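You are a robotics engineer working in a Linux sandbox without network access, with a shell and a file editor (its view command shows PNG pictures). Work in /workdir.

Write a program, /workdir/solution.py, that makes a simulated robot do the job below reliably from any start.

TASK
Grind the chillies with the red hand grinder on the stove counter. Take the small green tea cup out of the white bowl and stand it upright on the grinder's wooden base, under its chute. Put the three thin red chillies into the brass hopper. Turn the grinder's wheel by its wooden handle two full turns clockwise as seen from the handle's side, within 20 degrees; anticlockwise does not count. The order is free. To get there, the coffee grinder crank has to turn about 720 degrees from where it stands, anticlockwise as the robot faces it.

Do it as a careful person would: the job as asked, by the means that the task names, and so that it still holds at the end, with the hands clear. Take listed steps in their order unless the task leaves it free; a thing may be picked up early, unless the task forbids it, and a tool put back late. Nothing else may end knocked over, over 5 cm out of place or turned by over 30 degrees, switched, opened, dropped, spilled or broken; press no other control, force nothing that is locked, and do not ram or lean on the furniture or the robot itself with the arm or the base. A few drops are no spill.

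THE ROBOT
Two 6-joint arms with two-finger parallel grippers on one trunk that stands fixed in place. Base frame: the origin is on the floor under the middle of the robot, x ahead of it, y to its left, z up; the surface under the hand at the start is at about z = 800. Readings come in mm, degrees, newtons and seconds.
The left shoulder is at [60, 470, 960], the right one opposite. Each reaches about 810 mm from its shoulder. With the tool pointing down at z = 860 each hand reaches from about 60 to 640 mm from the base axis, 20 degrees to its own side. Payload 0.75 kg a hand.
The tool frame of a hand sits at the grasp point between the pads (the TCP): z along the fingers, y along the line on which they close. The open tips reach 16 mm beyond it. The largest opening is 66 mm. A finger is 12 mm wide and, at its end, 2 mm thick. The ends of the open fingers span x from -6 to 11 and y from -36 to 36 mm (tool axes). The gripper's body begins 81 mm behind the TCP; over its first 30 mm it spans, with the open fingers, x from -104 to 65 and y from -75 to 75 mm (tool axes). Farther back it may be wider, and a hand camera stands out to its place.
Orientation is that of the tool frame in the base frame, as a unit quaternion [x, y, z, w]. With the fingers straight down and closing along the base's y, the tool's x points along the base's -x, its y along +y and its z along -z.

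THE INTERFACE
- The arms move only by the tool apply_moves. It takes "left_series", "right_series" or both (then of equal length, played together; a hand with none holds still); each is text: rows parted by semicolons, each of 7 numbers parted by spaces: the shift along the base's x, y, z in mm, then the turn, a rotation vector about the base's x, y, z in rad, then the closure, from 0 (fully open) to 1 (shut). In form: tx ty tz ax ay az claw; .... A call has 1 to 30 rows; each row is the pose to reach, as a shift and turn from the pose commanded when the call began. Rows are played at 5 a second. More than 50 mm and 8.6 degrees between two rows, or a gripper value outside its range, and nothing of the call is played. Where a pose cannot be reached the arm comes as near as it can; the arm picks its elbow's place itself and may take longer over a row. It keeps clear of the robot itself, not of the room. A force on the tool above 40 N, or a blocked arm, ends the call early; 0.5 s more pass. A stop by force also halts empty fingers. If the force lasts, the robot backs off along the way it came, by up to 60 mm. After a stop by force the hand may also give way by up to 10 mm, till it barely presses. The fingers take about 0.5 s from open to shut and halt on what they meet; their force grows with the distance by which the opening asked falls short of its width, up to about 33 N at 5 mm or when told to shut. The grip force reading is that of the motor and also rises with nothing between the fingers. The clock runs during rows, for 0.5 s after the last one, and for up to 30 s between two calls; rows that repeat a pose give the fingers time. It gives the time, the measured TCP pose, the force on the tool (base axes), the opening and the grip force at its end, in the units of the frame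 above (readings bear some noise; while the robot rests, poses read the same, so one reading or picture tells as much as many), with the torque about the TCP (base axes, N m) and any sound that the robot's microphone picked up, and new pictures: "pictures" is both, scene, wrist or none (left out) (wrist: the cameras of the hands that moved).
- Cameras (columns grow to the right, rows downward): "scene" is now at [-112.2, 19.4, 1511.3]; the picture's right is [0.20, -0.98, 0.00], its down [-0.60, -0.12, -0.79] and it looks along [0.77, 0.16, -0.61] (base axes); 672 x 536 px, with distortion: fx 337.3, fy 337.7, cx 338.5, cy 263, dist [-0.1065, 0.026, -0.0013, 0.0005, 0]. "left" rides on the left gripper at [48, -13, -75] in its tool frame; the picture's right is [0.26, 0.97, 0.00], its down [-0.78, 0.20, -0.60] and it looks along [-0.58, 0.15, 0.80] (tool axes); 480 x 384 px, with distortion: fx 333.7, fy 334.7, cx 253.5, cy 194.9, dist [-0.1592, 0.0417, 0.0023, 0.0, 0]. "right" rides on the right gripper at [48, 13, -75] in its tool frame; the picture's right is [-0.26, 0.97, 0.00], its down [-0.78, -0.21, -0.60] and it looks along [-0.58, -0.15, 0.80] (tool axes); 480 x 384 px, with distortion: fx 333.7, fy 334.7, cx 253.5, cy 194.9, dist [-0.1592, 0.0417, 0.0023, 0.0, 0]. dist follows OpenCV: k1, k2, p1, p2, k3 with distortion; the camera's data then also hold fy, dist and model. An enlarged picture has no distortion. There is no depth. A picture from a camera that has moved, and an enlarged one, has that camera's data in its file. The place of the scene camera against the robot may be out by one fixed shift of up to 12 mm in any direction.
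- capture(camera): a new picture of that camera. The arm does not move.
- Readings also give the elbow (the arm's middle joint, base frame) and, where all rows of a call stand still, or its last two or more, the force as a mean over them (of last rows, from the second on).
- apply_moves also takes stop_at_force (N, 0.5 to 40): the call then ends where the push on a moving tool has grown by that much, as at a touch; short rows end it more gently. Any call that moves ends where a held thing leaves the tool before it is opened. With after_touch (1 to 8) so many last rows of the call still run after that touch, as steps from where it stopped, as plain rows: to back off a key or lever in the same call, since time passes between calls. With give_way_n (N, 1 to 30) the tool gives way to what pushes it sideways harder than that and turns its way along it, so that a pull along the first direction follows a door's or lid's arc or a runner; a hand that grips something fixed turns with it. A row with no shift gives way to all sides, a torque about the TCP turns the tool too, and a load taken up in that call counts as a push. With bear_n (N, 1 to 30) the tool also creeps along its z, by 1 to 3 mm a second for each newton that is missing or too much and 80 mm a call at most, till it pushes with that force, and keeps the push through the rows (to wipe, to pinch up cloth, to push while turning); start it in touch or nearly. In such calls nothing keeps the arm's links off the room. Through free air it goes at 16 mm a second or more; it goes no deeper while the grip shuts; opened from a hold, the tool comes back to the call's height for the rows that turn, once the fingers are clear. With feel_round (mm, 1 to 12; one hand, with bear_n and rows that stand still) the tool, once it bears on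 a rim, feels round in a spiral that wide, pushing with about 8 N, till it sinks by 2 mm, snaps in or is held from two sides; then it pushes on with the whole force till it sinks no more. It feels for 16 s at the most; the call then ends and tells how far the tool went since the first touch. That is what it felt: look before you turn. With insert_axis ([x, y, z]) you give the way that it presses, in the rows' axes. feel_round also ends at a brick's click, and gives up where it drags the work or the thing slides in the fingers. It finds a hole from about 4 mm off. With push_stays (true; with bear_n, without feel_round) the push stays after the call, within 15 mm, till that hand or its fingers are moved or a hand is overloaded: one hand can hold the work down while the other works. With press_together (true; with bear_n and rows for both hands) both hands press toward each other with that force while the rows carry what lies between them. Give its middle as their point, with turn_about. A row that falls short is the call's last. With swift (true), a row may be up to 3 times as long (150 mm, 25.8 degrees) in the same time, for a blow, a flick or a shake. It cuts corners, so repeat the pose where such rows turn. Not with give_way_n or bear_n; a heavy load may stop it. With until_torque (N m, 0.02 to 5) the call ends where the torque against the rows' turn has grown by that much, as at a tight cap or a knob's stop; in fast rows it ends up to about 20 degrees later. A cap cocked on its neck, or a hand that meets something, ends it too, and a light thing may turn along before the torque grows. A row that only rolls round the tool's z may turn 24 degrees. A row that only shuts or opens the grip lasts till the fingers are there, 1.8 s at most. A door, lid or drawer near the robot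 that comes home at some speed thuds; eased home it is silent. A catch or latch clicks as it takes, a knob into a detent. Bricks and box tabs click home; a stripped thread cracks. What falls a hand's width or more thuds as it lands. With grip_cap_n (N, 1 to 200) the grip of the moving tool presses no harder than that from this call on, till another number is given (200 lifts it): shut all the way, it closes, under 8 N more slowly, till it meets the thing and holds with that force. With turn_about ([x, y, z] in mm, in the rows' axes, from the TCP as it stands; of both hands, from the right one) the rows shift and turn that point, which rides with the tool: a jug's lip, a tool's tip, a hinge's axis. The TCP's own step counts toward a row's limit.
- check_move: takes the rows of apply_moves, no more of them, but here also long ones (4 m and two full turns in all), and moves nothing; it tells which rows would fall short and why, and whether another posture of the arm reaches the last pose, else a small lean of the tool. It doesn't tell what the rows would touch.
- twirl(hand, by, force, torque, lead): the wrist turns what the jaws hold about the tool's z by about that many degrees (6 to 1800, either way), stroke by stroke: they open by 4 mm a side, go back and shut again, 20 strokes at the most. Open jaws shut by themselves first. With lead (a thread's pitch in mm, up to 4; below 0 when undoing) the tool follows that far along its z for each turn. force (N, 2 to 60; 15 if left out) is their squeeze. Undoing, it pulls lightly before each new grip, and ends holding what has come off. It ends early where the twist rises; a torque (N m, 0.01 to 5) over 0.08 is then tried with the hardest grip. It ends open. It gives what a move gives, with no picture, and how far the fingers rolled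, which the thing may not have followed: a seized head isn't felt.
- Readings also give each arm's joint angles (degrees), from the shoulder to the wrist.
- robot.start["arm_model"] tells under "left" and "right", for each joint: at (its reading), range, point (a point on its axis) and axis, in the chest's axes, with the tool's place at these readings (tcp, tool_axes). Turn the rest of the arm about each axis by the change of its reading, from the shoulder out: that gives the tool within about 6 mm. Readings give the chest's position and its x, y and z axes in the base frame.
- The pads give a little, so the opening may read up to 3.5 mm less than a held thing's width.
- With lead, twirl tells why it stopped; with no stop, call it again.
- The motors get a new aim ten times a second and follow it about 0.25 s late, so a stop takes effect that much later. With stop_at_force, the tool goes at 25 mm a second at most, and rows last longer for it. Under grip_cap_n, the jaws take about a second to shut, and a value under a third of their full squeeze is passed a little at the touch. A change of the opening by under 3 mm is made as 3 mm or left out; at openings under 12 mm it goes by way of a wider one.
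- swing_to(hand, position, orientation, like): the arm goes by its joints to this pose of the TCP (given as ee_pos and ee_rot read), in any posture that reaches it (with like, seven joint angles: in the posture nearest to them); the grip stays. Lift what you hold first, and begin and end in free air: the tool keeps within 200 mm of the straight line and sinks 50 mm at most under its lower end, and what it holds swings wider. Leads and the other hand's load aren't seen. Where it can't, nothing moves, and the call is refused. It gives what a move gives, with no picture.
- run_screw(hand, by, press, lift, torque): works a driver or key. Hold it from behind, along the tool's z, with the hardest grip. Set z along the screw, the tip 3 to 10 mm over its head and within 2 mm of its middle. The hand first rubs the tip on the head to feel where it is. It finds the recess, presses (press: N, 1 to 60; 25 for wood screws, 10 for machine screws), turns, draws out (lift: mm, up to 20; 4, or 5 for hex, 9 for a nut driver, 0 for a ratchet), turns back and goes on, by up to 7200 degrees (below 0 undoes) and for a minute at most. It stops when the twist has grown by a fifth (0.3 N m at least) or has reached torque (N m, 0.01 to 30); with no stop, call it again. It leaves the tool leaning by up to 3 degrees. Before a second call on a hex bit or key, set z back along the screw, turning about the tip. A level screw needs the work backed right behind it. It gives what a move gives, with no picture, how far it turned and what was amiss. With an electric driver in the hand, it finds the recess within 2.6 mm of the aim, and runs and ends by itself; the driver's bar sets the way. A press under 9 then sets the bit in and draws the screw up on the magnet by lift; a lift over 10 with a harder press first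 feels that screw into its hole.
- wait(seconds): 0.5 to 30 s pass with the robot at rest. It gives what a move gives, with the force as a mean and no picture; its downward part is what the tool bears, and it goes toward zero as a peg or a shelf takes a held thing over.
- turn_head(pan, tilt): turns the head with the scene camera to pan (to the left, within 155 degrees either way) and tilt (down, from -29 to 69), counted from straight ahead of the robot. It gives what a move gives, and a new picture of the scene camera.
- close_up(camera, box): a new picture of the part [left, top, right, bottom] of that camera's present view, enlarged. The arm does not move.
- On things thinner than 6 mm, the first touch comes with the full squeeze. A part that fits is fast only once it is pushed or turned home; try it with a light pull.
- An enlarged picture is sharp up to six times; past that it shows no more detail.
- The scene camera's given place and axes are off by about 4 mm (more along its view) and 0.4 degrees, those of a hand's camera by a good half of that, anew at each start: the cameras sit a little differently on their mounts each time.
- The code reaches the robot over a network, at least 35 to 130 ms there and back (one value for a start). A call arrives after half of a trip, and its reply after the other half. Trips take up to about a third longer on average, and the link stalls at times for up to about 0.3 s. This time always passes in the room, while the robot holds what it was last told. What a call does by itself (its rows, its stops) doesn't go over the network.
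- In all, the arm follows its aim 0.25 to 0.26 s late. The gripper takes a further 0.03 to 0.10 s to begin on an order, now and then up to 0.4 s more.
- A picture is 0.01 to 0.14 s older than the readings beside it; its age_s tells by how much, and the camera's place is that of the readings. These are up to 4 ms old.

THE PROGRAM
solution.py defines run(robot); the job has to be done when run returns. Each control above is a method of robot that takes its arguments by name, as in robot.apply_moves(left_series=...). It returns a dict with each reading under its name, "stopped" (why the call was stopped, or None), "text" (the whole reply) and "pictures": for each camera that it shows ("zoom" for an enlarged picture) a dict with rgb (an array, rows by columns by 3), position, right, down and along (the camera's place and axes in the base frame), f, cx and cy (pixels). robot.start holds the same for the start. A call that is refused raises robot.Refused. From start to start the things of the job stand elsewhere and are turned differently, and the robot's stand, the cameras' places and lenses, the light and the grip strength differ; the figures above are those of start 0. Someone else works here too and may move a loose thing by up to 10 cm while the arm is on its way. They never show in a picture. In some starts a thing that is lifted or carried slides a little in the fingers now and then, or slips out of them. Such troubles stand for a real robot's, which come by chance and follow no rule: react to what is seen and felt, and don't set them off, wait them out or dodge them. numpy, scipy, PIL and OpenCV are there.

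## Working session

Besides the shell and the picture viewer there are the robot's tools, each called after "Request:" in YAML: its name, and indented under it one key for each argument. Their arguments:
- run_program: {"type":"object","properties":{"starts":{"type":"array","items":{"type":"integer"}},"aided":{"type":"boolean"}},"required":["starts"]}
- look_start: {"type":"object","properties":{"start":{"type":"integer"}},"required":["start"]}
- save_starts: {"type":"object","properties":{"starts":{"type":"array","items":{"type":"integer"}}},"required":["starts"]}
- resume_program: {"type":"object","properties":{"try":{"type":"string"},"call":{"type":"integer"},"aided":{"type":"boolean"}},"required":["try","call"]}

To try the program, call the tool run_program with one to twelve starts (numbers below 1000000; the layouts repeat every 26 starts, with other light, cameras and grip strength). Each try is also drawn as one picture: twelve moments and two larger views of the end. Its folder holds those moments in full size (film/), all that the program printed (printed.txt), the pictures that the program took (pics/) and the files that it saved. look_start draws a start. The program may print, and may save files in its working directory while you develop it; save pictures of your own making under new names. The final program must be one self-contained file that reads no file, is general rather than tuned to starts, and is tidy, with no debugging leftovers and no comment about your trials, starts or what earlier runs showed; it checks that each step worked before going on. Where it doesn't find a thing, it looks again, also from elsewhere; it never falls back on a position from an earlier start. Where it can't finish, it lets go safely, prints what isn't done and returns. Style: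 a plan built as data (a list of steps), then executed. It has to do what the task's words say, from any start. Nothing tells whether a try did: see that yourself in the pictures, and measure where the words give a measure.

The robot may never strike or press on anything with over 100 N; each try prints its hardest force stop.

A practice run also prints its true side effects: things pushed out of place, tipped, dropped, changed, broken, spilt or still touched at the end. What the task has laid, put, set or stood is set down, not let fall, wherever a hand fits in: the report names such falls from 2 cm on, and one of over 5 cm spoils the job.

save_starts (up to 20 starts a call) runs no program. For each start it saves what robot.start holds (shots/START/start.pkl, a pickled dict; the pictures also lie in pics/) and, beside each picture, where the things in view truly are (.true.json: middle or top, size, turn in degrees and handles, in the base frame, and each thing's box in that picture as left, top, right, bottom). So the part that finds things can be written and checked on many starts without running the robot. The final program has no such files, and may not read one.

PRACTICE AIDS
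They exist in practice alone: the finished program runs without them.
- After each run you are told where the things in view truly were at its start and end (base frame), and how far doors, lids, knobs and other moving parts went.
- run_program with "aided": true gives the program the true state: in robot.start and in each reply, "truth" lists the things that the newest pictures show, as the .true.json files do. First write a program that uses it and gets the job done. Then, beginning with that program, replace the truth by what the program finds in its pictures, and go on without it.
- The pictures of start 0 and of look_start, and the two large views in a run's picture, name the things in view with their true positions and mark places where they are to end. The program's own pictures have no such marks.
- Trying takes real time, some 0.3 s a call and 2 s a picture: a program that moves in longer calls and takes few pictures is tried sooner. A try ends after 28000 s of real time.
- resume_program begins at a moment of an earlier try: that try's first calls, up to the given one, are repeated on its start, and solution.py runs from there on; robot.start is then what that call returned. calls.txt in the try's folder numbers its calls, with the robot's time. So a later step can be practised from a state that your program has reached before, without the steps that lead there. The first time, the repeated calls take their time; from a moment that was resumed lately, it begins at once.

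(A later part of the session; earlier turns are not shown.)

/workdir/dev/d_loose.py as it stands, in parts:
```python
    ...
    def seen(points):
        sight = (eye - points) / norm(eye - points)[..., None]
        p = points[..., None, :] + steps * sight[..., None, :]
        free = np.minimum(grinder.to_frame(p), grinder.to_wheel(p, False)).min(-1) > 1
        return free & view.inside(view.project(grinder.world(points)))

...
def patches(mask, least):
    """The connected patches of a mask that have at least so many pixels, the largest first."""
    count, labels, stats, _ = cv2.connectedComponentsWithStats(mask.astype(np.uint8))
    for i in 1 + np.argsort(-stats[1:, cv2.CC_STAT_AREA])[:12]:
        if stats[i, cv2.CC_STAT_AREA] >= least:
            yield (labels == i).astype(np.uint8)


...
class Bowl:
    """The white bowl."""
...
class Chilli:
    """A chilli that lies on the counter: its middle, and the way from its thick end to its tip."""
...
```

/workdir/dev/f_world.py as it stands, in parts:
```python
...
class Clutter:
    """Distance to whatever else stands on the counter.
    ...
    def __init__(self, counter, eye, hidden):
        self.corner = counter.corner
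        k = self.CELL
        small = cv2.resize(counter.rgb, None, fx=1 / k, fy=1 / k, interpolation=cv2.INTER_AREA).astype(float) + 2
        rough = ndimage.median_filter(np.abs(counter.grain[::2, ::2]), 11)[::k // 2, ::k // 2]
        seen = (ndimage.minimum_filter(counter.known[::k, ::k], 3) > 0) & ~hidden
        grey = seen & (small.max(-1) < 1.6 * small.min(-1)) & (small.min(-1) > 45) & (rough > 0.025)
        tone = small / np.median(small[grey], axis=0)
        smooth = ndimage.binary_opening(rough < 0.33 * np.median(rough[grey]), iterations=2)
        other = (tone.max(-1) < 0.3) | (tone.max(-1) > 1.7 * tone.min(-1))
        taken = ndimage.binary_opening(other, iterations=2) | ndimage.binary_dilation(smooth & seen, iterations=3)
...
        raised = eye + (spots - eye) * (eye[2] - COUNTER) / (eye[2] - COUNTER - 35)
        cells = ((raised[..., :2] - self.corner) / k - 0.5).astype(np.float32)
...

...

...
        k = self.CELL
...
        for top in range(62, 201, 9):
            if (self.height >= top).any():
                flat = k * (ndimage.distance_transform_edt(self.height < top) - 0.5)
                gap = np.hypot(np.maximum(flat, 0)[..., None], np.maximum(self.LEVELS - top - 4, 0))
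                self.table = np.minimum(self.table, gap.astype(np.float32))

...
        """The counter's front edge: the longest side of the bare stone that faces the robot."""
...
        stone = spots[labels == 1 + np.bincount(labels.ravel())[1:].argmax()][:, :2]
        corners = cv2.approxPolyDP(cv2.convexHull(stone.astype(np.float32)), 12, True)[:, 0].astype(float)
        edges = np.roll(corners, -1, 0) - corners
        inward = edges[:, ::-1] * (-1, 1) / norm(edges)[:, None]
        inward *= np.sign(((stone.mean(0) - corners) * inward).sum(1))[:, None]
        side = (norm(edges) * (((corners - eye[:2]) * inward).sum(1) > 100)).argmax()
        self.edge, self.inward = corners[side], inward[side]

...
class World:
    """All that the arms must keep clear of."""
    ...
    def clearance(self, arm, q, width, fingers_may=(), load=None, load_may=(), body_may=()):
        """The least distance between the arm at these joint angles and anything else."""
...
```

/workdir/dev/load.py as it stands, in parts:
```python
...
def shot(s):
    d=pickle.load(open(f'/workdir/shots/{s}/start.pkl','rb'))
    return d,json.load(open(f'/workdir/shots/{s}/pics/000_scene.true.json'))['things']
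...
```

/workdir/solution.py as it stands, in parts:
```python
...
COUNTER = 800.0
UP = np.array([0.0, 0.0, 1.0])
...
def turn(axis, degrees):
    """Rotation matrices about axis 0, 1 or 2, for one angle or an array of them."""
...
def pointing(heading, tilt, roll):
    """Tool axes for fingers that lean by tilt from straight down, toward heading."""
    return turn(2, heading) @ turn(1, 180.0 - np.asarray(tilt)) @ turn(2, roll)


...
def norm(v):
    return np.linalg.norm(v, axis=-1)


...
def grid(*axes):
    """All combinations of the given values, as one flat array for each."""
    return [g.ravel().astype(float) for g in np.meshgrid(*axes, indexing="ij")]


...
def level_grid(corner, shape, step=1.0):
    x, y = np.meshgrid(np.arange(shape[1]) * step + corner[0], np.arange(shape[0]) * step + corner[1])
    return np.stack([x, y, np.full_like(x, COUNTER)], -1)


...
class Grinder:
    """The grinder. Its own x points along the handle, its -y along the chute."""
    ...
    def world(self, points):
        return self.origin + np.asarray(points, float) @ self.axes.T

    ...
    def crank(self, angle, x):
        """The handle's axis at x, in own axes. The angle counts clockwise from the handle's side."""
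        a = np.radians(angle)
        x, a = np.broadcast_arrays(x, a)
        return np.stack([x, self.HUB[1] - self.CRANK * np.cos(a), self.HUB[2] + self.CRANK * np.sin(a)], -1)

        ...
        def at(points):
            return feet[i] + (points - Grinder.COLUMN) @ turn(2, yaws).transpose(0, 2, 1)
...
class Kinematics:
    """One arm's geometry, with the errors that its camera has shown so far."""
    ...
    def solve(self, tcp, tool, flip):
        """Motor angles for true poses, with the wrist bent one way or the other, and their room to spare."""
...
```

View /workdir/m0.png

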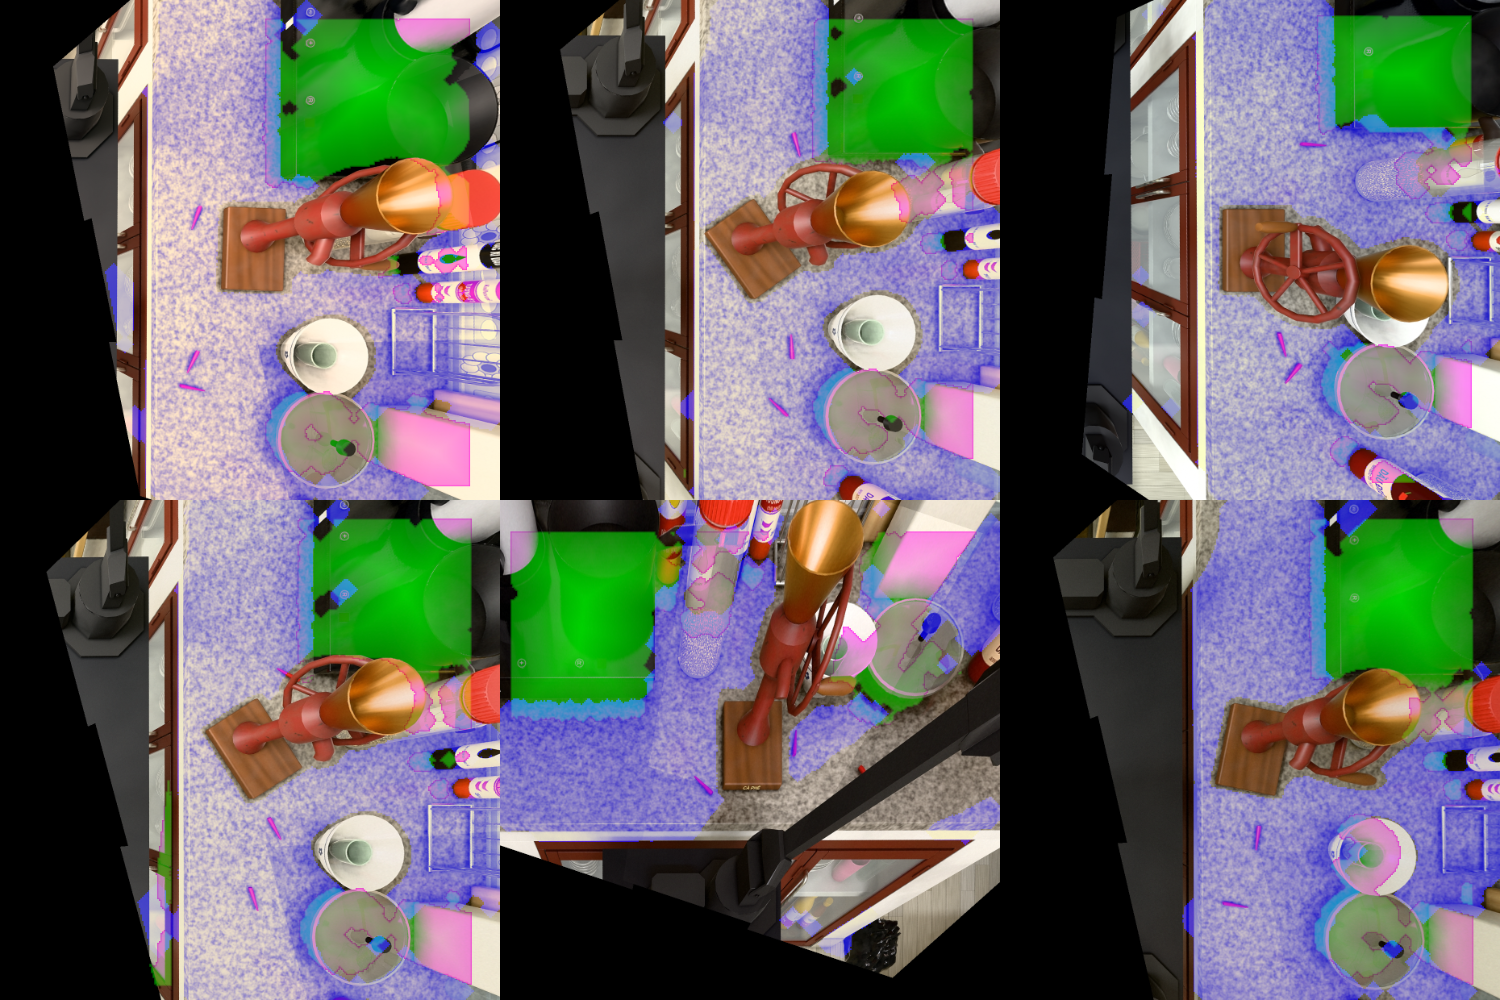

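```bash
cd /workdir
python3 - <<'E'
s=open('/workdir/dev/f_world.py').read()
a=s.index("        bare = ndimage.binary_opening(seen & ~taken, iterations=5)")
b=s.index("        for top in range(62, 201, 9):")
s=s[:a]+'''        white = tone.min(-1) > 1.55 * ndimage.median_filter(np.where(grey, tone.min(-1), 1), 21)
        self.bare = ndimage.binary_opening(seen & ~taken & ~ndimage.binary_dilation(white), iterations=6)
        spots = level_grid(self.corner + k / 2, seen.shape, k)
        self.find_edge(spots, eye)
        behind = seen & (self.depth(spots) > 60)
        taken = ndimage.binary_closing(np.pad(taken & behind, 4, "edge"), iterations=3)[4:-4, 4:-4]
        taken |= self.squared_off(spots, ndimage.binary_opening(tone.max(-1) < 0.3, iterations=2) & behind)
        raised = eye + (spots - eye) * (eye[2] - COUNTER) / (eye[2] - COUNTER - 35)
        cells = ((raised[..., :2] - self.corner) / k - 0.5).astype(np.float32)
        self.build(cv2.remap(np.uint8(taken), cells[..., 0], cells[..., 1], cv2.INTER_NEAREST,
                             borderMode=cv2.BORDER_REPLICATE) > 0)

    def squared_off(self, spots, dark):
        """The black hob as a full rectangle, even where a corner of it is hidden."""
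        hob = next(patches(dark, 1200), None)
        if hob is None:
            return False
        depth, along = self.depth(spots), spots[..., :2] @ (self.inward[::-1] * (1, -1))
        front = np.percentile(depth[hob > 0], 0.5)
        left, right = np.percentile(along[(hob > 0) & (depth < front + 130)], [0.3, 99.7])
        return (depth > front) & (along > left) & (along < right)

    def build(self, taken):
        k = self.CELL
        self.height = taken * np.minimum(62 + 0.3 * k * ndimage.distance_transform_edt(taken), 200)
        self.table = np.full(taken.shape + self.LEVELS.shape, 500, np.float32)
'''+s[b:]
s=s.replace("def find_edge(self, spots, bare, eye):","def find_edge(self, spots, eye):").replace("labels, _ = ndimage.label(bare)","labels, _ = ndimage.label(self.bare)")
open('/workdir/dev/f_world.py','w').write(s)
E
cat >> dev/load.py <<'E'
class FA(Arm):
    def __init__(s,h,st,q=None):
        Kinematics.__init__(s,h,st);s.q=np.delete(np.array(st[h+'_joint angles']),2) if q is None else q;s.width=66
def synth(s):
    st,T=shot(s);tg=[x for x in T if x['name']=='coffee grinder'][0]
    cup=np.array([x for x in T if x['name']=='tea cup'][0]['centre'][:2]+[800.]) if s!=20 else np.array([286,1035,800.])
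    A=turn(2,90 if s==20 else 0);g=Grinder(*tg['centre'][:2],tg['yaw'])
    C=Clutter.__new__(Clutter);C.corner=np.round(g.origin[:2])-620;C.inward=A[:2,0];C.edge=(cup+A@[-357,0,0])[:2]
    p=(level_grid(C.corner+2,(310,310),4)-cup)@A
    C.build(((p[...,0]>-75)&(p[...,1]>405))|(norm(p[...,:2]-(30,-200))<114)|(norm(p[...,:2]-(25,-399))<45))
    arms=[FA('right',st),FA('left',st,np.array([0,-19.3,90.8,0,108.9,0]))]
    W=World(g,C,arms);W.bowl=Bowl(cup);W.cup=Cup(cup+14*UP);W.jars=[cup+A@[55,294,0]]
    W.chillies=[Chilli(x['centre'],turn(2,x['yaw'])[:,0]) for x in T if x['name']=='chilli']
    return W
E
cat > t8.py <<'E'
exec(open('dev/load.py').read())
for s in range(26):
    W=synth(s);g=W.grinder;W.cup=Cup(g.world(g.CUP_SPOT));t=time.time();out=[]
    skew,side,xg,psi,phi=grid([-30,-15,0,15,30,45,60,75,90],[0,180],[100,116],np.arange(0,360,10),np.arange(0,360,15))
    R=g.axes@turn(0,psi)@pointing(180,skew,side);p=g.world(g.crank(phi,xg))
    for arm in W.arms:
        best=np.full(24,-99.)
        for flip in (1,-1):
            q,sp=arm.solve(p,R,flip);ok=sp>0
            if ok.any(): np.maximum.at(best,(phi[ok]//15).astype(int),W.clearance(arm,q[ok],30,fingers_may=('handle',),body_may=('handle',)))
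        out.append(''.join('.' if b<-50 else '-' if b<0 else '%d'%min(9,b//2) for b in best))
    print('%2d yaw %4d R %s L %s %.1f'%(s,g.yaw,*out,time.time()-t))
E
python3 t8.py
```

```text
 0 yaw   -2 R ........................ L ----114689999854-------- 0.3
 1 yaw   36 R ........................ L 999999999999999999999999 0.9
 2 yaw  -90 R 999999999999999989999999 L 99999997---------1699999 1.3
 3 yaw  -47 R 999999999999999999999999 L 99998586499976531----279 1.0
 4 yaw  -90 R 999999999999999999999999 L 999996------------025899 1.3
 5 yaw  -30 R 999999999999999999999999 L -----02349977451-------- 0.6
 6 yaw   -9 R 999999991--------1589999 L -----4799999999998------ 0.5
 7 yaw -149 R 999999999999999999999999 L 999999999955555599999999 2.3
 8 yaw  -90 R 999999999999999999999999 L 9999995----------0149999 1.7
 9 yaw  180 R 999999999999999999999999 L 999999999999999999999999 2.8
10 yaw  -90 R 999999999999999999999999 L 999996------------025899 1.3
11 yaw  -98 R 999999999999999999999999 L 9999995-----------049999 1.7
12 yaw -105 R 999999999999999999999999 L 9999983--.......--049999 1.7
13 yaw  -93 R 999999999999999999999999 L 9999995----------0149999 1.7
14 yaw  -42 R 999999999999999999999999 L ........................ 0.7
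15 yaw  -29 R 999999999955555999999999 L ----36899999999861------ 0.7
16 yaw  -74 R 999999999999999999999999 L ........................ 1.6
17 yaw  -68 R 999999999999999999999999 L ...------.......------.. 1.4
18 yaw  -23 R 9999999995-------0259999 L -----1689999989760------ 0.5
19 yaw   33 R ........................ L 999999999999999999999999 0.8
20 yaw    0 R ........................ L 999999999999999999999999 1.0
21 yaw  -90 R 999999999999999999999999 L 99999991---------0699999 1.2
22 yaw -118 R 999999999999999999999999 L 999999999555--5557999999 2.1
23 yaw  -12 R 999999991--------5999999 L 599999999999999999934555 0.8
24 yaw -154 R 999999999999999999999999 L 999999999995555999999999 2.2
25 yaw  -47 R 999999999999999999999999 L ........................ 0.6
```

```bash
cd /workdir; ls; ls dev; wc -l dev/*.py
```

```text
dev
m0.png
m1.png
pics
res10.pkl
res4.pkl
runs
shots
solution.py
start0
t1.py
t2.py
t3.py
t4.py
t5.py
t6.py
t7.py
t8.py
a_head.py
b_view.py
c_things.py
d_loose.py
e_arm.py
explore1.py
explore2.py
explore3.py
explore4.py
explore5.py
explore6.py
f_world.py
kin.py
load.py
   66 dev/a_head.py
  148 dev/b_view.py
  245 dev/c_things.py
  234 dev/d_loose.py
  248 dev/e_arm.py
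   29 dev/explore1.py
   21 dev/explore2.py
   16 dev/explore3.py
   31 dev/explore4.py
   35 dev/explore5.py
   16 dev/explore6.py
  268 dev/f_world.py
   36 dev/kin.py
   24 dev/load.py
 1417 total
```

```bash
cd /workdir; cat dev/a_head.py dev/b_view.py dev/c_things.py
```

```text
import cv2
import numpy as np
from scipy import ndimage
from scipy.optimize import least_squares
from scipy.sparse.csgraph import dijkstra
from scipy.spatial.transform import Rotation

COUNTER = 800.0
UP = np.array([0.0, 0.0, 1.0])
HANDS = ("right", "left")


class Trouble(Exception):
    """A step did not come out as it should."""


# ---------------------------------------------------------------- geometry

def turn(axis, degrees):
    """Rotation matrices about axis 0, 1 or 2, for one angle or an array of them."""
    a = np.radians(degrees)
    i, j = (axis + 1) % 3, (axis + 2) % 3
    m = np.zeros(np.shape(a) + (3, 3))
    m[..., axis, axis] = 1
    m[..., i, i] = m[..., j, j] = np.cos(a)
    m[..., j, i] = np.sin(a)
    m[..., i, j] = -np.sin(a)
    return m


def pointing(heading, tilt, roll):
    """Tool axes for fingers that lean by tilt from straight down, toward heading."""
    return turn(2, heading) @ turn(1, 180.0 - np.asarray(tilt)) @ turn(2, roll)


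def rotvec(matrix):
    return Rotation.from_matrix(matrix).as_rotvec()


def rotmat(vector):
    return Rotation.from_rotvec(vector).as_matrix()


def wrap(degrees):
    return (degrees + 180.0) % 360.0 - 180.0


def norm(v):
    return np.linalg.norm(v, axis=-1)


def bearing(v):
    return np.degrees(np.arctan2(v[..., 1], v[..., 0]))


def grid(*axes):
    """All combinations of the given values, as one flat array for each."""
    return [g.ravel().astype(float) for g in np.meshgrid(*axes, indexing="ij")]


def ring(centre, radius, count, axis=2):
    a = np.arange(count) * 2 * np.pi / count
    p = np.zeros((count, 3))
    p[:, (axis + 1) % 3], p[:, (axis + 2) % 3] = np.cos(a), np.sin(a)
    return np.asarray(centre, float) + radius * p


# ---------------------------------------------------------------- cameras

class View:
    """A picture together with its camera's place and lens."""

    def __init__(self, picture):
        self.rgb = np.ascontiguousarray(picture["rgb"])
        self.position = np.array(picture["position"], float)
        self.axes = Rotation.from_matrix(
            np.array([picture[k] for k in ("right", "down", "along")])).as_matrix()
        self.focal = np.array([picture["f"], picture.get("fy", picture["f"])])
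        self.centre = np.array([picture["cx"], picture["cy"]])
        self.dist = np.array(picture.get("dist", np.zeros(5)), float)
        self.size = np.array(self.rgb.shape[1::-1])

    def project(self, points, position=None, axes=None):
        position = self.position if position is None else position
        d = (points - position) @ (self.axes if axes is None else axes).T
        depth = np.maximum(d[..., 2], 1e-3)
        x, y = d[..., 0] / depth, d[..., 1] / depth
        k1, k2, p1, p2, k3 = self.dist
        r = np.minimum(x * x + y * y, 2.2)
        g = 1 + r * (k1 + r * (k2 + r * k3))
        xy = np.clip(x * y, -2, 2)
        u = x * g + 2 * p1 * xy + p2 * (r + 2 * np.minimum(x * x, r))
        v = y * g + 2 * p2 * xy + p1 * (r + 2 * np.minimum(y * y, r))
        return np.clip(np.stack([u, v], -1) * self.focal + self.centre, -9e3, 9e3)

    def inside(self, pixels, margin=1):
        return ((pixels >= margin) & (pixels <= self.size - 1 - margin)).all(-1)

    def rays(self, pixels):
        flat = (np.asarray(pixels, float).reshape(-1, 1, 2) - self.centre) / self.focal
        xy = cv2.undistortPointsIter(flat, np.eye(3), self.dist, None, None, (3, 20, 1e-7))
        xy = xy.reshape(np.shape(pixels))
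        return np.concatenate([xy, np.ones_like(xy[..., :1])], -1) @ self.axes

    def on_level(self, pixels, height):
        """Where the rays of these pixels meet the level plane at that height."""
        r = self.rays(pixels)
        return self.position + r * ((height - self.position[2]) / np.minimum(r[..., 2:], -1e-3))

    def sample(self, image, pixels):
        p = np.asarray(pixels, np.float32)
        return cv2.remap(image, p[..., 0], p[..., 1], cv2.INTER_LINEAR, borderMode=cv2.BORDER_REPLICATE)

    def balanced(self):
        """The picture with its colour cast removed and the grey counter scaled to 1."""
        rgb = self.rgb.astype(np.float32) + 2
        soft = cv2.GaussianBlur(rgb, (0, 0), 2)[::4, ::4].reshape(-1, 3)
        soft = soft[(soft.min(1) > 45) & (soft.max(1) < 245) & (soft.max(1) < 1.5 * soft.min(1))]
        return rgb / (np.median(soft, axis=0) if len(soft) > 200 else np.float32(140))


def grain(rgb):
    """The stone's speckle: brightness without shading and without sensor noise."""
    g = np.log(cv2.cvtColor(rgb, cv2.COLOR_RGB2GRAY).astype(np.float32) + 10)
    return cv2.GaussianBlur(g, (0, 0), 1.0) - cv2.GaussianBlur(g, (0, 0), 5.0)


def level_grid(corner, shape, step=1.0):
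    x, y = np.meshgrid(np.arange(shape[1]) * step + corner[0], np.arange(shape[0]) * step + corner[1])
    return np.stack([x, y, np.full_like(x, COUNTER)], -1)


class CounterMap:
    """The counter's top seen from above, one pixel a millimetre.

    Its speckle tells where a hand's camera truly is."""

    HALF = 16

    def __init__(self, centre, reach=620):
        self.corner = np.round(centre[:2]) - reach
        self.rgb = np.zeros((2 * reach, 2 * reach, 3), np.uint8)
        self.known = np.zeros(self.rgb.shape[:2], bool)
        self.grain = None

    def add(self, view):
        pixels = view.project(level_grid(self.corner, self.known.shape))
        rgb = view.sample(view.rgb, pixels)
        fresh = view.inside(pixels, 2) & (~self.known | (self.rgb.max(-1) < 60))
        self.rgb[fresh] = rgb[fresh]
        self.known |= fresh
        self.grain = grain(self.rgb)

    def matches(self, view, search):
        """Pairs of a pixel of the view and the spot of the counter that it shows."""
        half, height = self.HALF, view.position[2] - COUNTER
        reach = int(np.clip(3.2 * height, 150, 420))
        low = np.clip((view.position[:2] - self.corner - reach).astype(int), 0, None)
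        high = np.minimum(low + 2 * reach, self.known.shape[::-1])
        if (high - low).min() < 4 * half or height < 20:
            return np.zeros((0, 2)), np.zeros((0, 3))
        spots = level_grid(self.corner + low, (high - low)[::-1])
        pixels = view.project(spots)
        rgb = view.sample(cv2.GaussianBlur(view.rgb, (0, 0), 0.7), pixels)
        bare = view.inside(pixels) & (rgb.min(-1) > 0.5 * rgb.max(-1)) & (rgb.max(-1) > 42)
        bare &= norm(spots - view.position) < 3.6 * height
        whole = cv2.erode(bare.astype(np.uint8), np.ones((2 * half + 3,) * 2, np.uint8), borderValue=0)
        stride = max(6, int(np.sqrt(whole.sum() / 220)))
        seen, found = grain(rgb), []
        for row, col in np.argwhere(whole[::stride, ::stride]) * stride:
            c, r = low + (col, row) - half - search
            span = 2 * (half + search) + 1
            area = self.grain[max(r, 0):r + span, max(c, 0):c + span]
            if area.shape != (span, span) or not self.known[r + span // 2, c + span // 2]:
                continue
            patch = seen[row - half:row + half + 1, col - half:col + half + 1]
            score = cv2.matchTemplate(area, patch, cv2.TM_CCOEFF_NORMED)
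            _, best, _, (i, j) = cv2.minMaxLoc(score)
            if best > 0.55 and 0 < i < 2 * search and 0 < j < 2 * search:
                shift = [i + peak(score[j, i - 1:i + 2]) - search, j + peak(score[j - 1:j + 2, i]) - search, 0]
                found.append([*pixels[row, col], *(spots[row, col] + shift)])
        found = np.array(found).reshape(-1, 5)
        return found[:, :2], found[:, 2:]

    def locate(self, view, search=45):
        """Moves the view to where the speckle says it is; gives the covariance, or None."""
        first, covariance = (view.position, view.axes), None
        for window in (search, 10, 4):
            pixels, spots = self.matches(view, window)
            if len(spots) >= 14:
                _, good = cv2.findHomography(view.on_level(pixels, COUNTER)[:, :2], spots[:, :2], cv2.RANSAC, 2.5)
                good = np.zeros(len(spots), bool) if good is None else good.ravel() > 0
                pixels, spots = pixels[good], spots[good]
            if len(spots) < 14:
                view.position, view.axes = first
                return None

            def moved(x):
                return view.position + x[:3], view.axes @ rotmat(np.radians(x[3:])).T

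            def misfit(x):
                return np.r_[(view.project(spots, *moved(x)) - pixels).ravel(), x / 30]

            fit = least_squares(misfit, np.zeros(6), loss="soft_l1")
            view.position, view.axes = moved(fit.x)
            covariance = np.linalg.inv(fit.jac.T @ fit.jac) * max(4.0, len(spots) / 12)
        return covariance


def peak(three):
    """How far a parabola's top lies from the middle of three samples."""
    bend = three[0] - 2 * three[1] + three[2]
    return 0.5 * (three[0] - three[2]) / bend if bend < 0 else 0.0


# ---------------------------------------------------------------- shapes

def to_segment(points, a, b):
    a, ab = np.asarray(a, float), np.subtract(b, a)
    t = np.clip((points - a) @ ab / (ab @ ab), 0, 1)
    return norm(points - a - t[..., None] * ab)


def to_block(*gaps):
    """Signed distance to a solid from the distances to its pairs of faces."""
    g = np.stack(gaps, -1)
    return norm(np.maximum(g, 0)) + np.minimum(g.max(-1), 0)


def to_drum(points, centre, radius, top):
    """Signed distance to an upright cylinder that stands on the counter."""
    return to_block(norm(points[..., :2] - centre[:2]) - radius, points[..., 2] - top)


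class Lathe:
    """Signed distance to an upright turned shape, given by its (radius, height) outline."""

    def __init__(self, outline):
        solid = np.zeros((900, 500), np.uint8)
        cv2.fillPoly(solid, [np.int32(2 * np.array(outline) + (0, 100))], 1)
        self.table = (ndimage.distance_transform_edt(1 - solid) - ndimage.distance_transform_edt(solid)) / 2

    def __call__(self, points):
        r, z = 2 * norm(points[..., :2]), 2 * points[..., 2] + 100
        r_in, z_in = np.minimum(r, 499), np.clip(z, 0, 899)
        return self.table[(z_in + 0.5).astype(int), (r_in + 0.5).astype(int)] + np.hypot(r - r_in, z - z_in) / 4


def side_lines(a, b, radius_a, radius_b, eye, count):
    """Points and directions along the two sides of a cone as seen from eye."""
    a, b = np.asarray(a, float), np.asarray(b, float)
    length = norm(b - a)
    axis = (b - a) / length
    sight = eye - a
    across = sight - (sight @ axis) * axis
    c = (radius_a + (radius_b - radius_a) * (sight @ axis) / length) / norm(across)
    if abs(c) > 0.9:
        return np.zeros((0, 6))
    u = across / norm(across)
    t, lines = (np.arange(count)[:, None] + 0.5) / count, []
    for side in (1, -1):
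        n = c * u + side * np.sqrt(1 - c * c) * np.cross(axis, u)
        p, q = a + radius_a * n, b + radius_b * n
        lines.append(np.c_[p + t * (q - p), np.tile((q - p) / norm(q - p), (count, 1))])
    return np.vstack(lines)


def ring_line(centre, radius, count):
    p = ring(centre, radius, count)
    return np.c_[p, np.cross(UP, p - centre) / radius]


def tint(view):
    """Hue in degrees, saturation and brightness of a view."""
    hsv = cv2.cvtColor(cv2.GaussianBlur(view.balanced(), (0, 0), 0.6), cv2.COLOR_RGB2HSV)
    return wrap(hsv[..., 0]), hsv[..., 1], hsv[..., 2]


def fit_edges(view, outline, guess, spread, windows=(12, 6, 3, 3), shade=0.25):
    """Refines the numbers of a model until its outline lies on the picture's edges.

    outline(numbers) gives rows of a point and a direction, and which of them can be seen.
    Gives the numbers and the share of the outline that met an edge."""
    log = np.log(cv2.GaussianBlur(view.rgb, (0, 0), 0.7).astype(np.float32) + 14)
    colour = log - (1 - shade) * log.mean(-1, keepdims=True)
    numbers, share = np.array(guess, float), 0.0
    for window in windows:
        lines, seen = outline(numbers)
        pixels = view.project(lines[:, :3])
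        along = view.project(lines[:, :3] + 0.5 * lines[:, 3:]) - pixels
        normal = along[:, ::-1] * (1, -1) / (norm(along)[:, None] + 1e-9)
        seen = seen & view.inside(pixels, 3)
        if seen.sum() < 10:
            return numbers, 0.0
        steps = np.arange(-2 * window - 2, 2 * window + 3) / 2
        strip = pixels[:, None] + steps[:, None] * normal[:, None]
        side = normal[:, None, ::-1] * (1.2, -1.2)
        profile = sum(view.sample(colour, strip + k * side) for k in (-1, 0, 1)) / 3
        slope = norm(profile[:, 2:] - profile[:, :-2])
        score = slope * np.exp(-0.5 * (steps[1:-1] / window) ** 2)
        best = score[:, 1:-1].argmax(1) + 1
        offset = steps[1:-1][best] + np.clip([peak(s[i - 1:i + 2]) for s, i in zip(slope, best)], -1, 1) / 2
        strong = seen & (slope[np.arange(len(best)), best] > 0.035)
        target = pixels + offset[:, None] * normal

        def misfit(x):
            moved = outline(x, False)[0][:, :3]
            if len(moved) != len(lines):
                moved = lines[:, :3]
            gap = ((view.project(moved) - target) * normal).sum(1)[strong]
            return np.r_[gap, (x - guess) / spread]

        fit = least_squares(misfit, numbers, loss="cauchy", f_scale=max(0.7, window / 5), max_nfev=12)
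        numbers, share = fit.x, (np.abs(fit.fun[:-len(guess)]) < 1.5).sum() / seen.sum()
    return numbers, share


# ---------------------------------------------------------------- the grinder

class Grinder:
    """The grinder. Its own x points along the handle, its -y along the chute."""

    BASE = np.array([70.0, 100.0, 18.0])
    COLUMN = np.array([0.0, 30.0, 0.0])
    BODY = [(40, 18), (21, 52), (21, 130), (42, 140), (42, 176), (28, 190)]
    THROAT, RIM = (25.0, 191.0), (58.0, 271.0)
    CHUTE = [(0, -5, 154), (0, -39, 149), (0, -53, 138)]
    CUP_SPOT = np.array([0.0, -52.0, 18.0])
    HUB, CRANK = np.array([56.0, 30.0, 162.0]), 85.0
    HANDLE = [(64, 7.5), (85, 11.5), (115, 11.5), (127, 7.5)]
    SHAPE = Lathe([(0, 18)] + BODY + [THROAT, RIM, (55, 271), (23, 194), (0, 194)])

    def __init__(self, x, y, yaw, angle=0.0):
        self.origin, self.yaw, self.angle = np.array([x, y, COUNTER]), yaw, angle
        self.axes = turn(2, yaw)

    def world(self, points):
        return self.origin + np.asarray(points, float) @ self.axes.T

    def local(self, points):
        return (points - self.origin) @ self.axes

    def crank(self, angle, x):
        """The handle's axis at x, in own axes. The angle counts clockwise from the handle's side."""
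        a = np.radians(angle)
        x, a = np.broadcast_arrays(x, a)
        return np.stack([x, self.HUB[1] - self.CRANK * np.cos(a), self.HUB[2] + self.CRANK * np.sin(a)], -1)

    def to_handle(self, p, angle):
        d = p - self.crank(angle, 96.0)
        return to_block(norm(d[..., 1:]) - 12, np.abs(d[..., 0]) - 32)

    def to_frame(self, p):
        """Distance of points in own axes to all that does not turn."""
        d = np.minimum(self.SHAPE(p - self.COLUMN), to_block(*np.moveaxis(np.abs(p) - self.BASE, -1, 0)))
        for a, b in zip(self.CHUTE, self.CHUTE[1:]):
            d = np.minimum(d, to_segment(p, a, b) - 13.5)
        return d

    def to_wheel(self, p, solid=True):
        d = p - self.HUB
        r = norm(d[..., 1:]) - self.CRANK
        return np.hypot(np.maximum(r, 0) if solid else r, d[..., 0]) - 7.5

    def distance(self, points, handle=True):
        p = self.local(points)
        d = np.minimum(self.to_frame(p), self.to_wheel(p))
        return np.minimum(d, self.to_handle(p, self.angle)) if handle else d

    def hides(self, points, eye, margin=-0.8, start=5.0, solid=False):
        """Which of the points the grinder hides from eye."""
        sight = eye - points
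        steps = np.arange(start, 420, 3.0)[:, None] / norm(sight)[:, None, None]
        p = self.local(points[:, None] + np.minimum(steps, 1) * sight[:, None])
        d = np.minimum(np.minimum(self.to_frame(p), self.to_wheel(p, solid)), self.to_handle(p, self.angle))
        return d.min(1) < margin

    def handle_lines(self, eye):
        return np.vstack([side_lines(self.crank(self.angle, x0), self.crank(self.angle, x1), r0, r1, eye, 6)
                          for (x0, r0), (x1, r1) in zip(self.HANDLE, self.HANDLE[1:])])

    def outline(self, eye, check=True):
        """The edges that stand out in a picture taken from eye."""
        e = self.local(eye)
        parts = [ring_line(self.COLUMN + UP * self.RIM[1], self.RIM[0], 48),
                 ring_line(self.COLUMN + UP * self.BODY[0][1], self.BODY[0][0], 24)]
        for (r0, z0), (r1, z1) in [self.BODY[1:3], self.BODY[3:5], (self.THROAT, self.RIM)]:
            parts.append(side_lines(self.COLUMN + UP * z0, self.COLUMN + UP * z1, r0, r1, e, 8))
        for axis, side in ((0, 1), (0, -1), (1, 1), (1, -1)):
            line = np.zeros((20, 6))
            line[:, axis], line[:, 4 - axis] = side * self.BASE[axis], 1
            line[:, 1 - axis] = np.linspace(-0.92, 0.92, 20) * self.BASE[1 - axis]
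            line[:, 2] = 0.8 if side * e[axis] > self.BASE[axis] else self.BASE[2] - 0.8
            parts.append(line)
        rim = ring(self.HUB, self.CRANK - 0.7, 36, axis=0)
        along = np.cross([1, 0, 0], rim - self.HUB) / self.CRANK
        out = np.cross(along, e - rim)
        parts += [np.c_[rim + side * 7 * out / norm(out)[:, None], along] for side in (1, -1)]
        lines = np.vstack(parts)
        lines = np.c_[self.world(lines[:, :3]), lines[:, 3:] @ self.axes.T]
        return lines, ~self.hides(lines[:, :3], eye) if check else None


def grinder_colours(view):
    """How red, how brassy and how wooden each pixel is."""
    hue, sat, val = tint(view)
    rich = np.clip((sat - 0.3) / 0.2, 0, 1) * (val > 0.08)
    return (rich * (hue > -15) * (hue < 13), rich * (hue > 17) * (hue < 50),
            rich * (hue > 12) * (hue < 36) * (val < 1.6))


def spot_grinder(view):
    """A first guess at the grinder's place and turn from its colours, or None."""
    red, brass, wood = grinder_colours(view)
    plain = 1 - np.maximum(red, brass)

    def share(image, points):
        pixels = view.project(points)
        return (view.sample(image, pixels) * view.inside(pixels)).mean(-1)

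    x, y = grid(np.arange(-700, 1000, 8), np.arange(-1200, 1200, 8))
    feet = np.c_[x, y, np.full_like(x, COUNTER)]
    pixels = view.project(feet + UP * 255)
    inside = view.inside(pixels)
    feet = feet[inside][brass[tuple(np.int32(pixels[inside]).T[::-1])] > 0.3][:30000]
    if not len(feet):
        return None
    hopper = np.vstack([ring(UP * 271, 48, 12), ring(UP * 235, 30, 6)])
    body = np.vstack([ring(UP * 150, 26, 6), ring(UP * 25, 20, 6), [UP * 70, UP * 100]])
    score = share(brass, feet[:, None] + hopper) + share(red, feet[:, None] + body)
    score += 0.5 * share(plain, feet[:, None] + ring(UP * 271, 70, 16))
    bx, by = grid([-60, -30, 0, 30, 60], [-90, -65, -40, 70, 90])
    board = np.c_[bx, by, np.full_like(bx, 18)]
    around = np.array([(s * 88, v, 9) for s in (1, -1) for v in (-90, -45, 0, 45, 90)]
                      + [(v, s * 120, 9) for s in (1, -1) for v in (-60, -20, 20, 60)], float)
    wheel = ring(Grinder.HUB, Grinder.CRANK, 20, axis=0)
    yaws = np.arange(-180, 180, 4.0)
    best = (0.0, None)
    for i in np.argsort(-score)[:14]:
        def at(points):
            return feet[i] + (points - Grinder.COLUMN) @ turn(2, yaws).transpose(0, 2, 1)
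        fit = score[i] + share(wood, at(board)) + share(1 - wood, at(around)) + 0.7 * share(red, at(wheel))
        k = fit.argmax()
        if fit[k] > best[0]:
            best = (fit[k], Grinder(*at(np.zeros((1, 3)))[k, 0, :2], yaws[k]))
    return best[1] if best[0] > 3.3 else None


def fit_grinder(view, guess, lift=0.01):
    """The grinder fitted to a picture, how much too low the camera's height reads, and the quality."""
    def outline(n, check=True):
        lines, seen = Grinder(*n[:3], guess.angle).outline(view.position + UP * n[3], check)
        return lines - np.r_[UP * n[3], 0, 0, 0], seen

    scale = view.focal[0] / norm(view.position - guess.origin)
    windows = [int(np.clip(w * scale, 3, 22)) for w in (14, 8, 4, 2, 2)]
    n, share = fit_edges(view, outline, [*guess.origin[:2], guess.yaw, 0], np.array([30, 30, 15, lift]), windows)
    return Grinder(*n[:3], guess.angle), n[3], share
```

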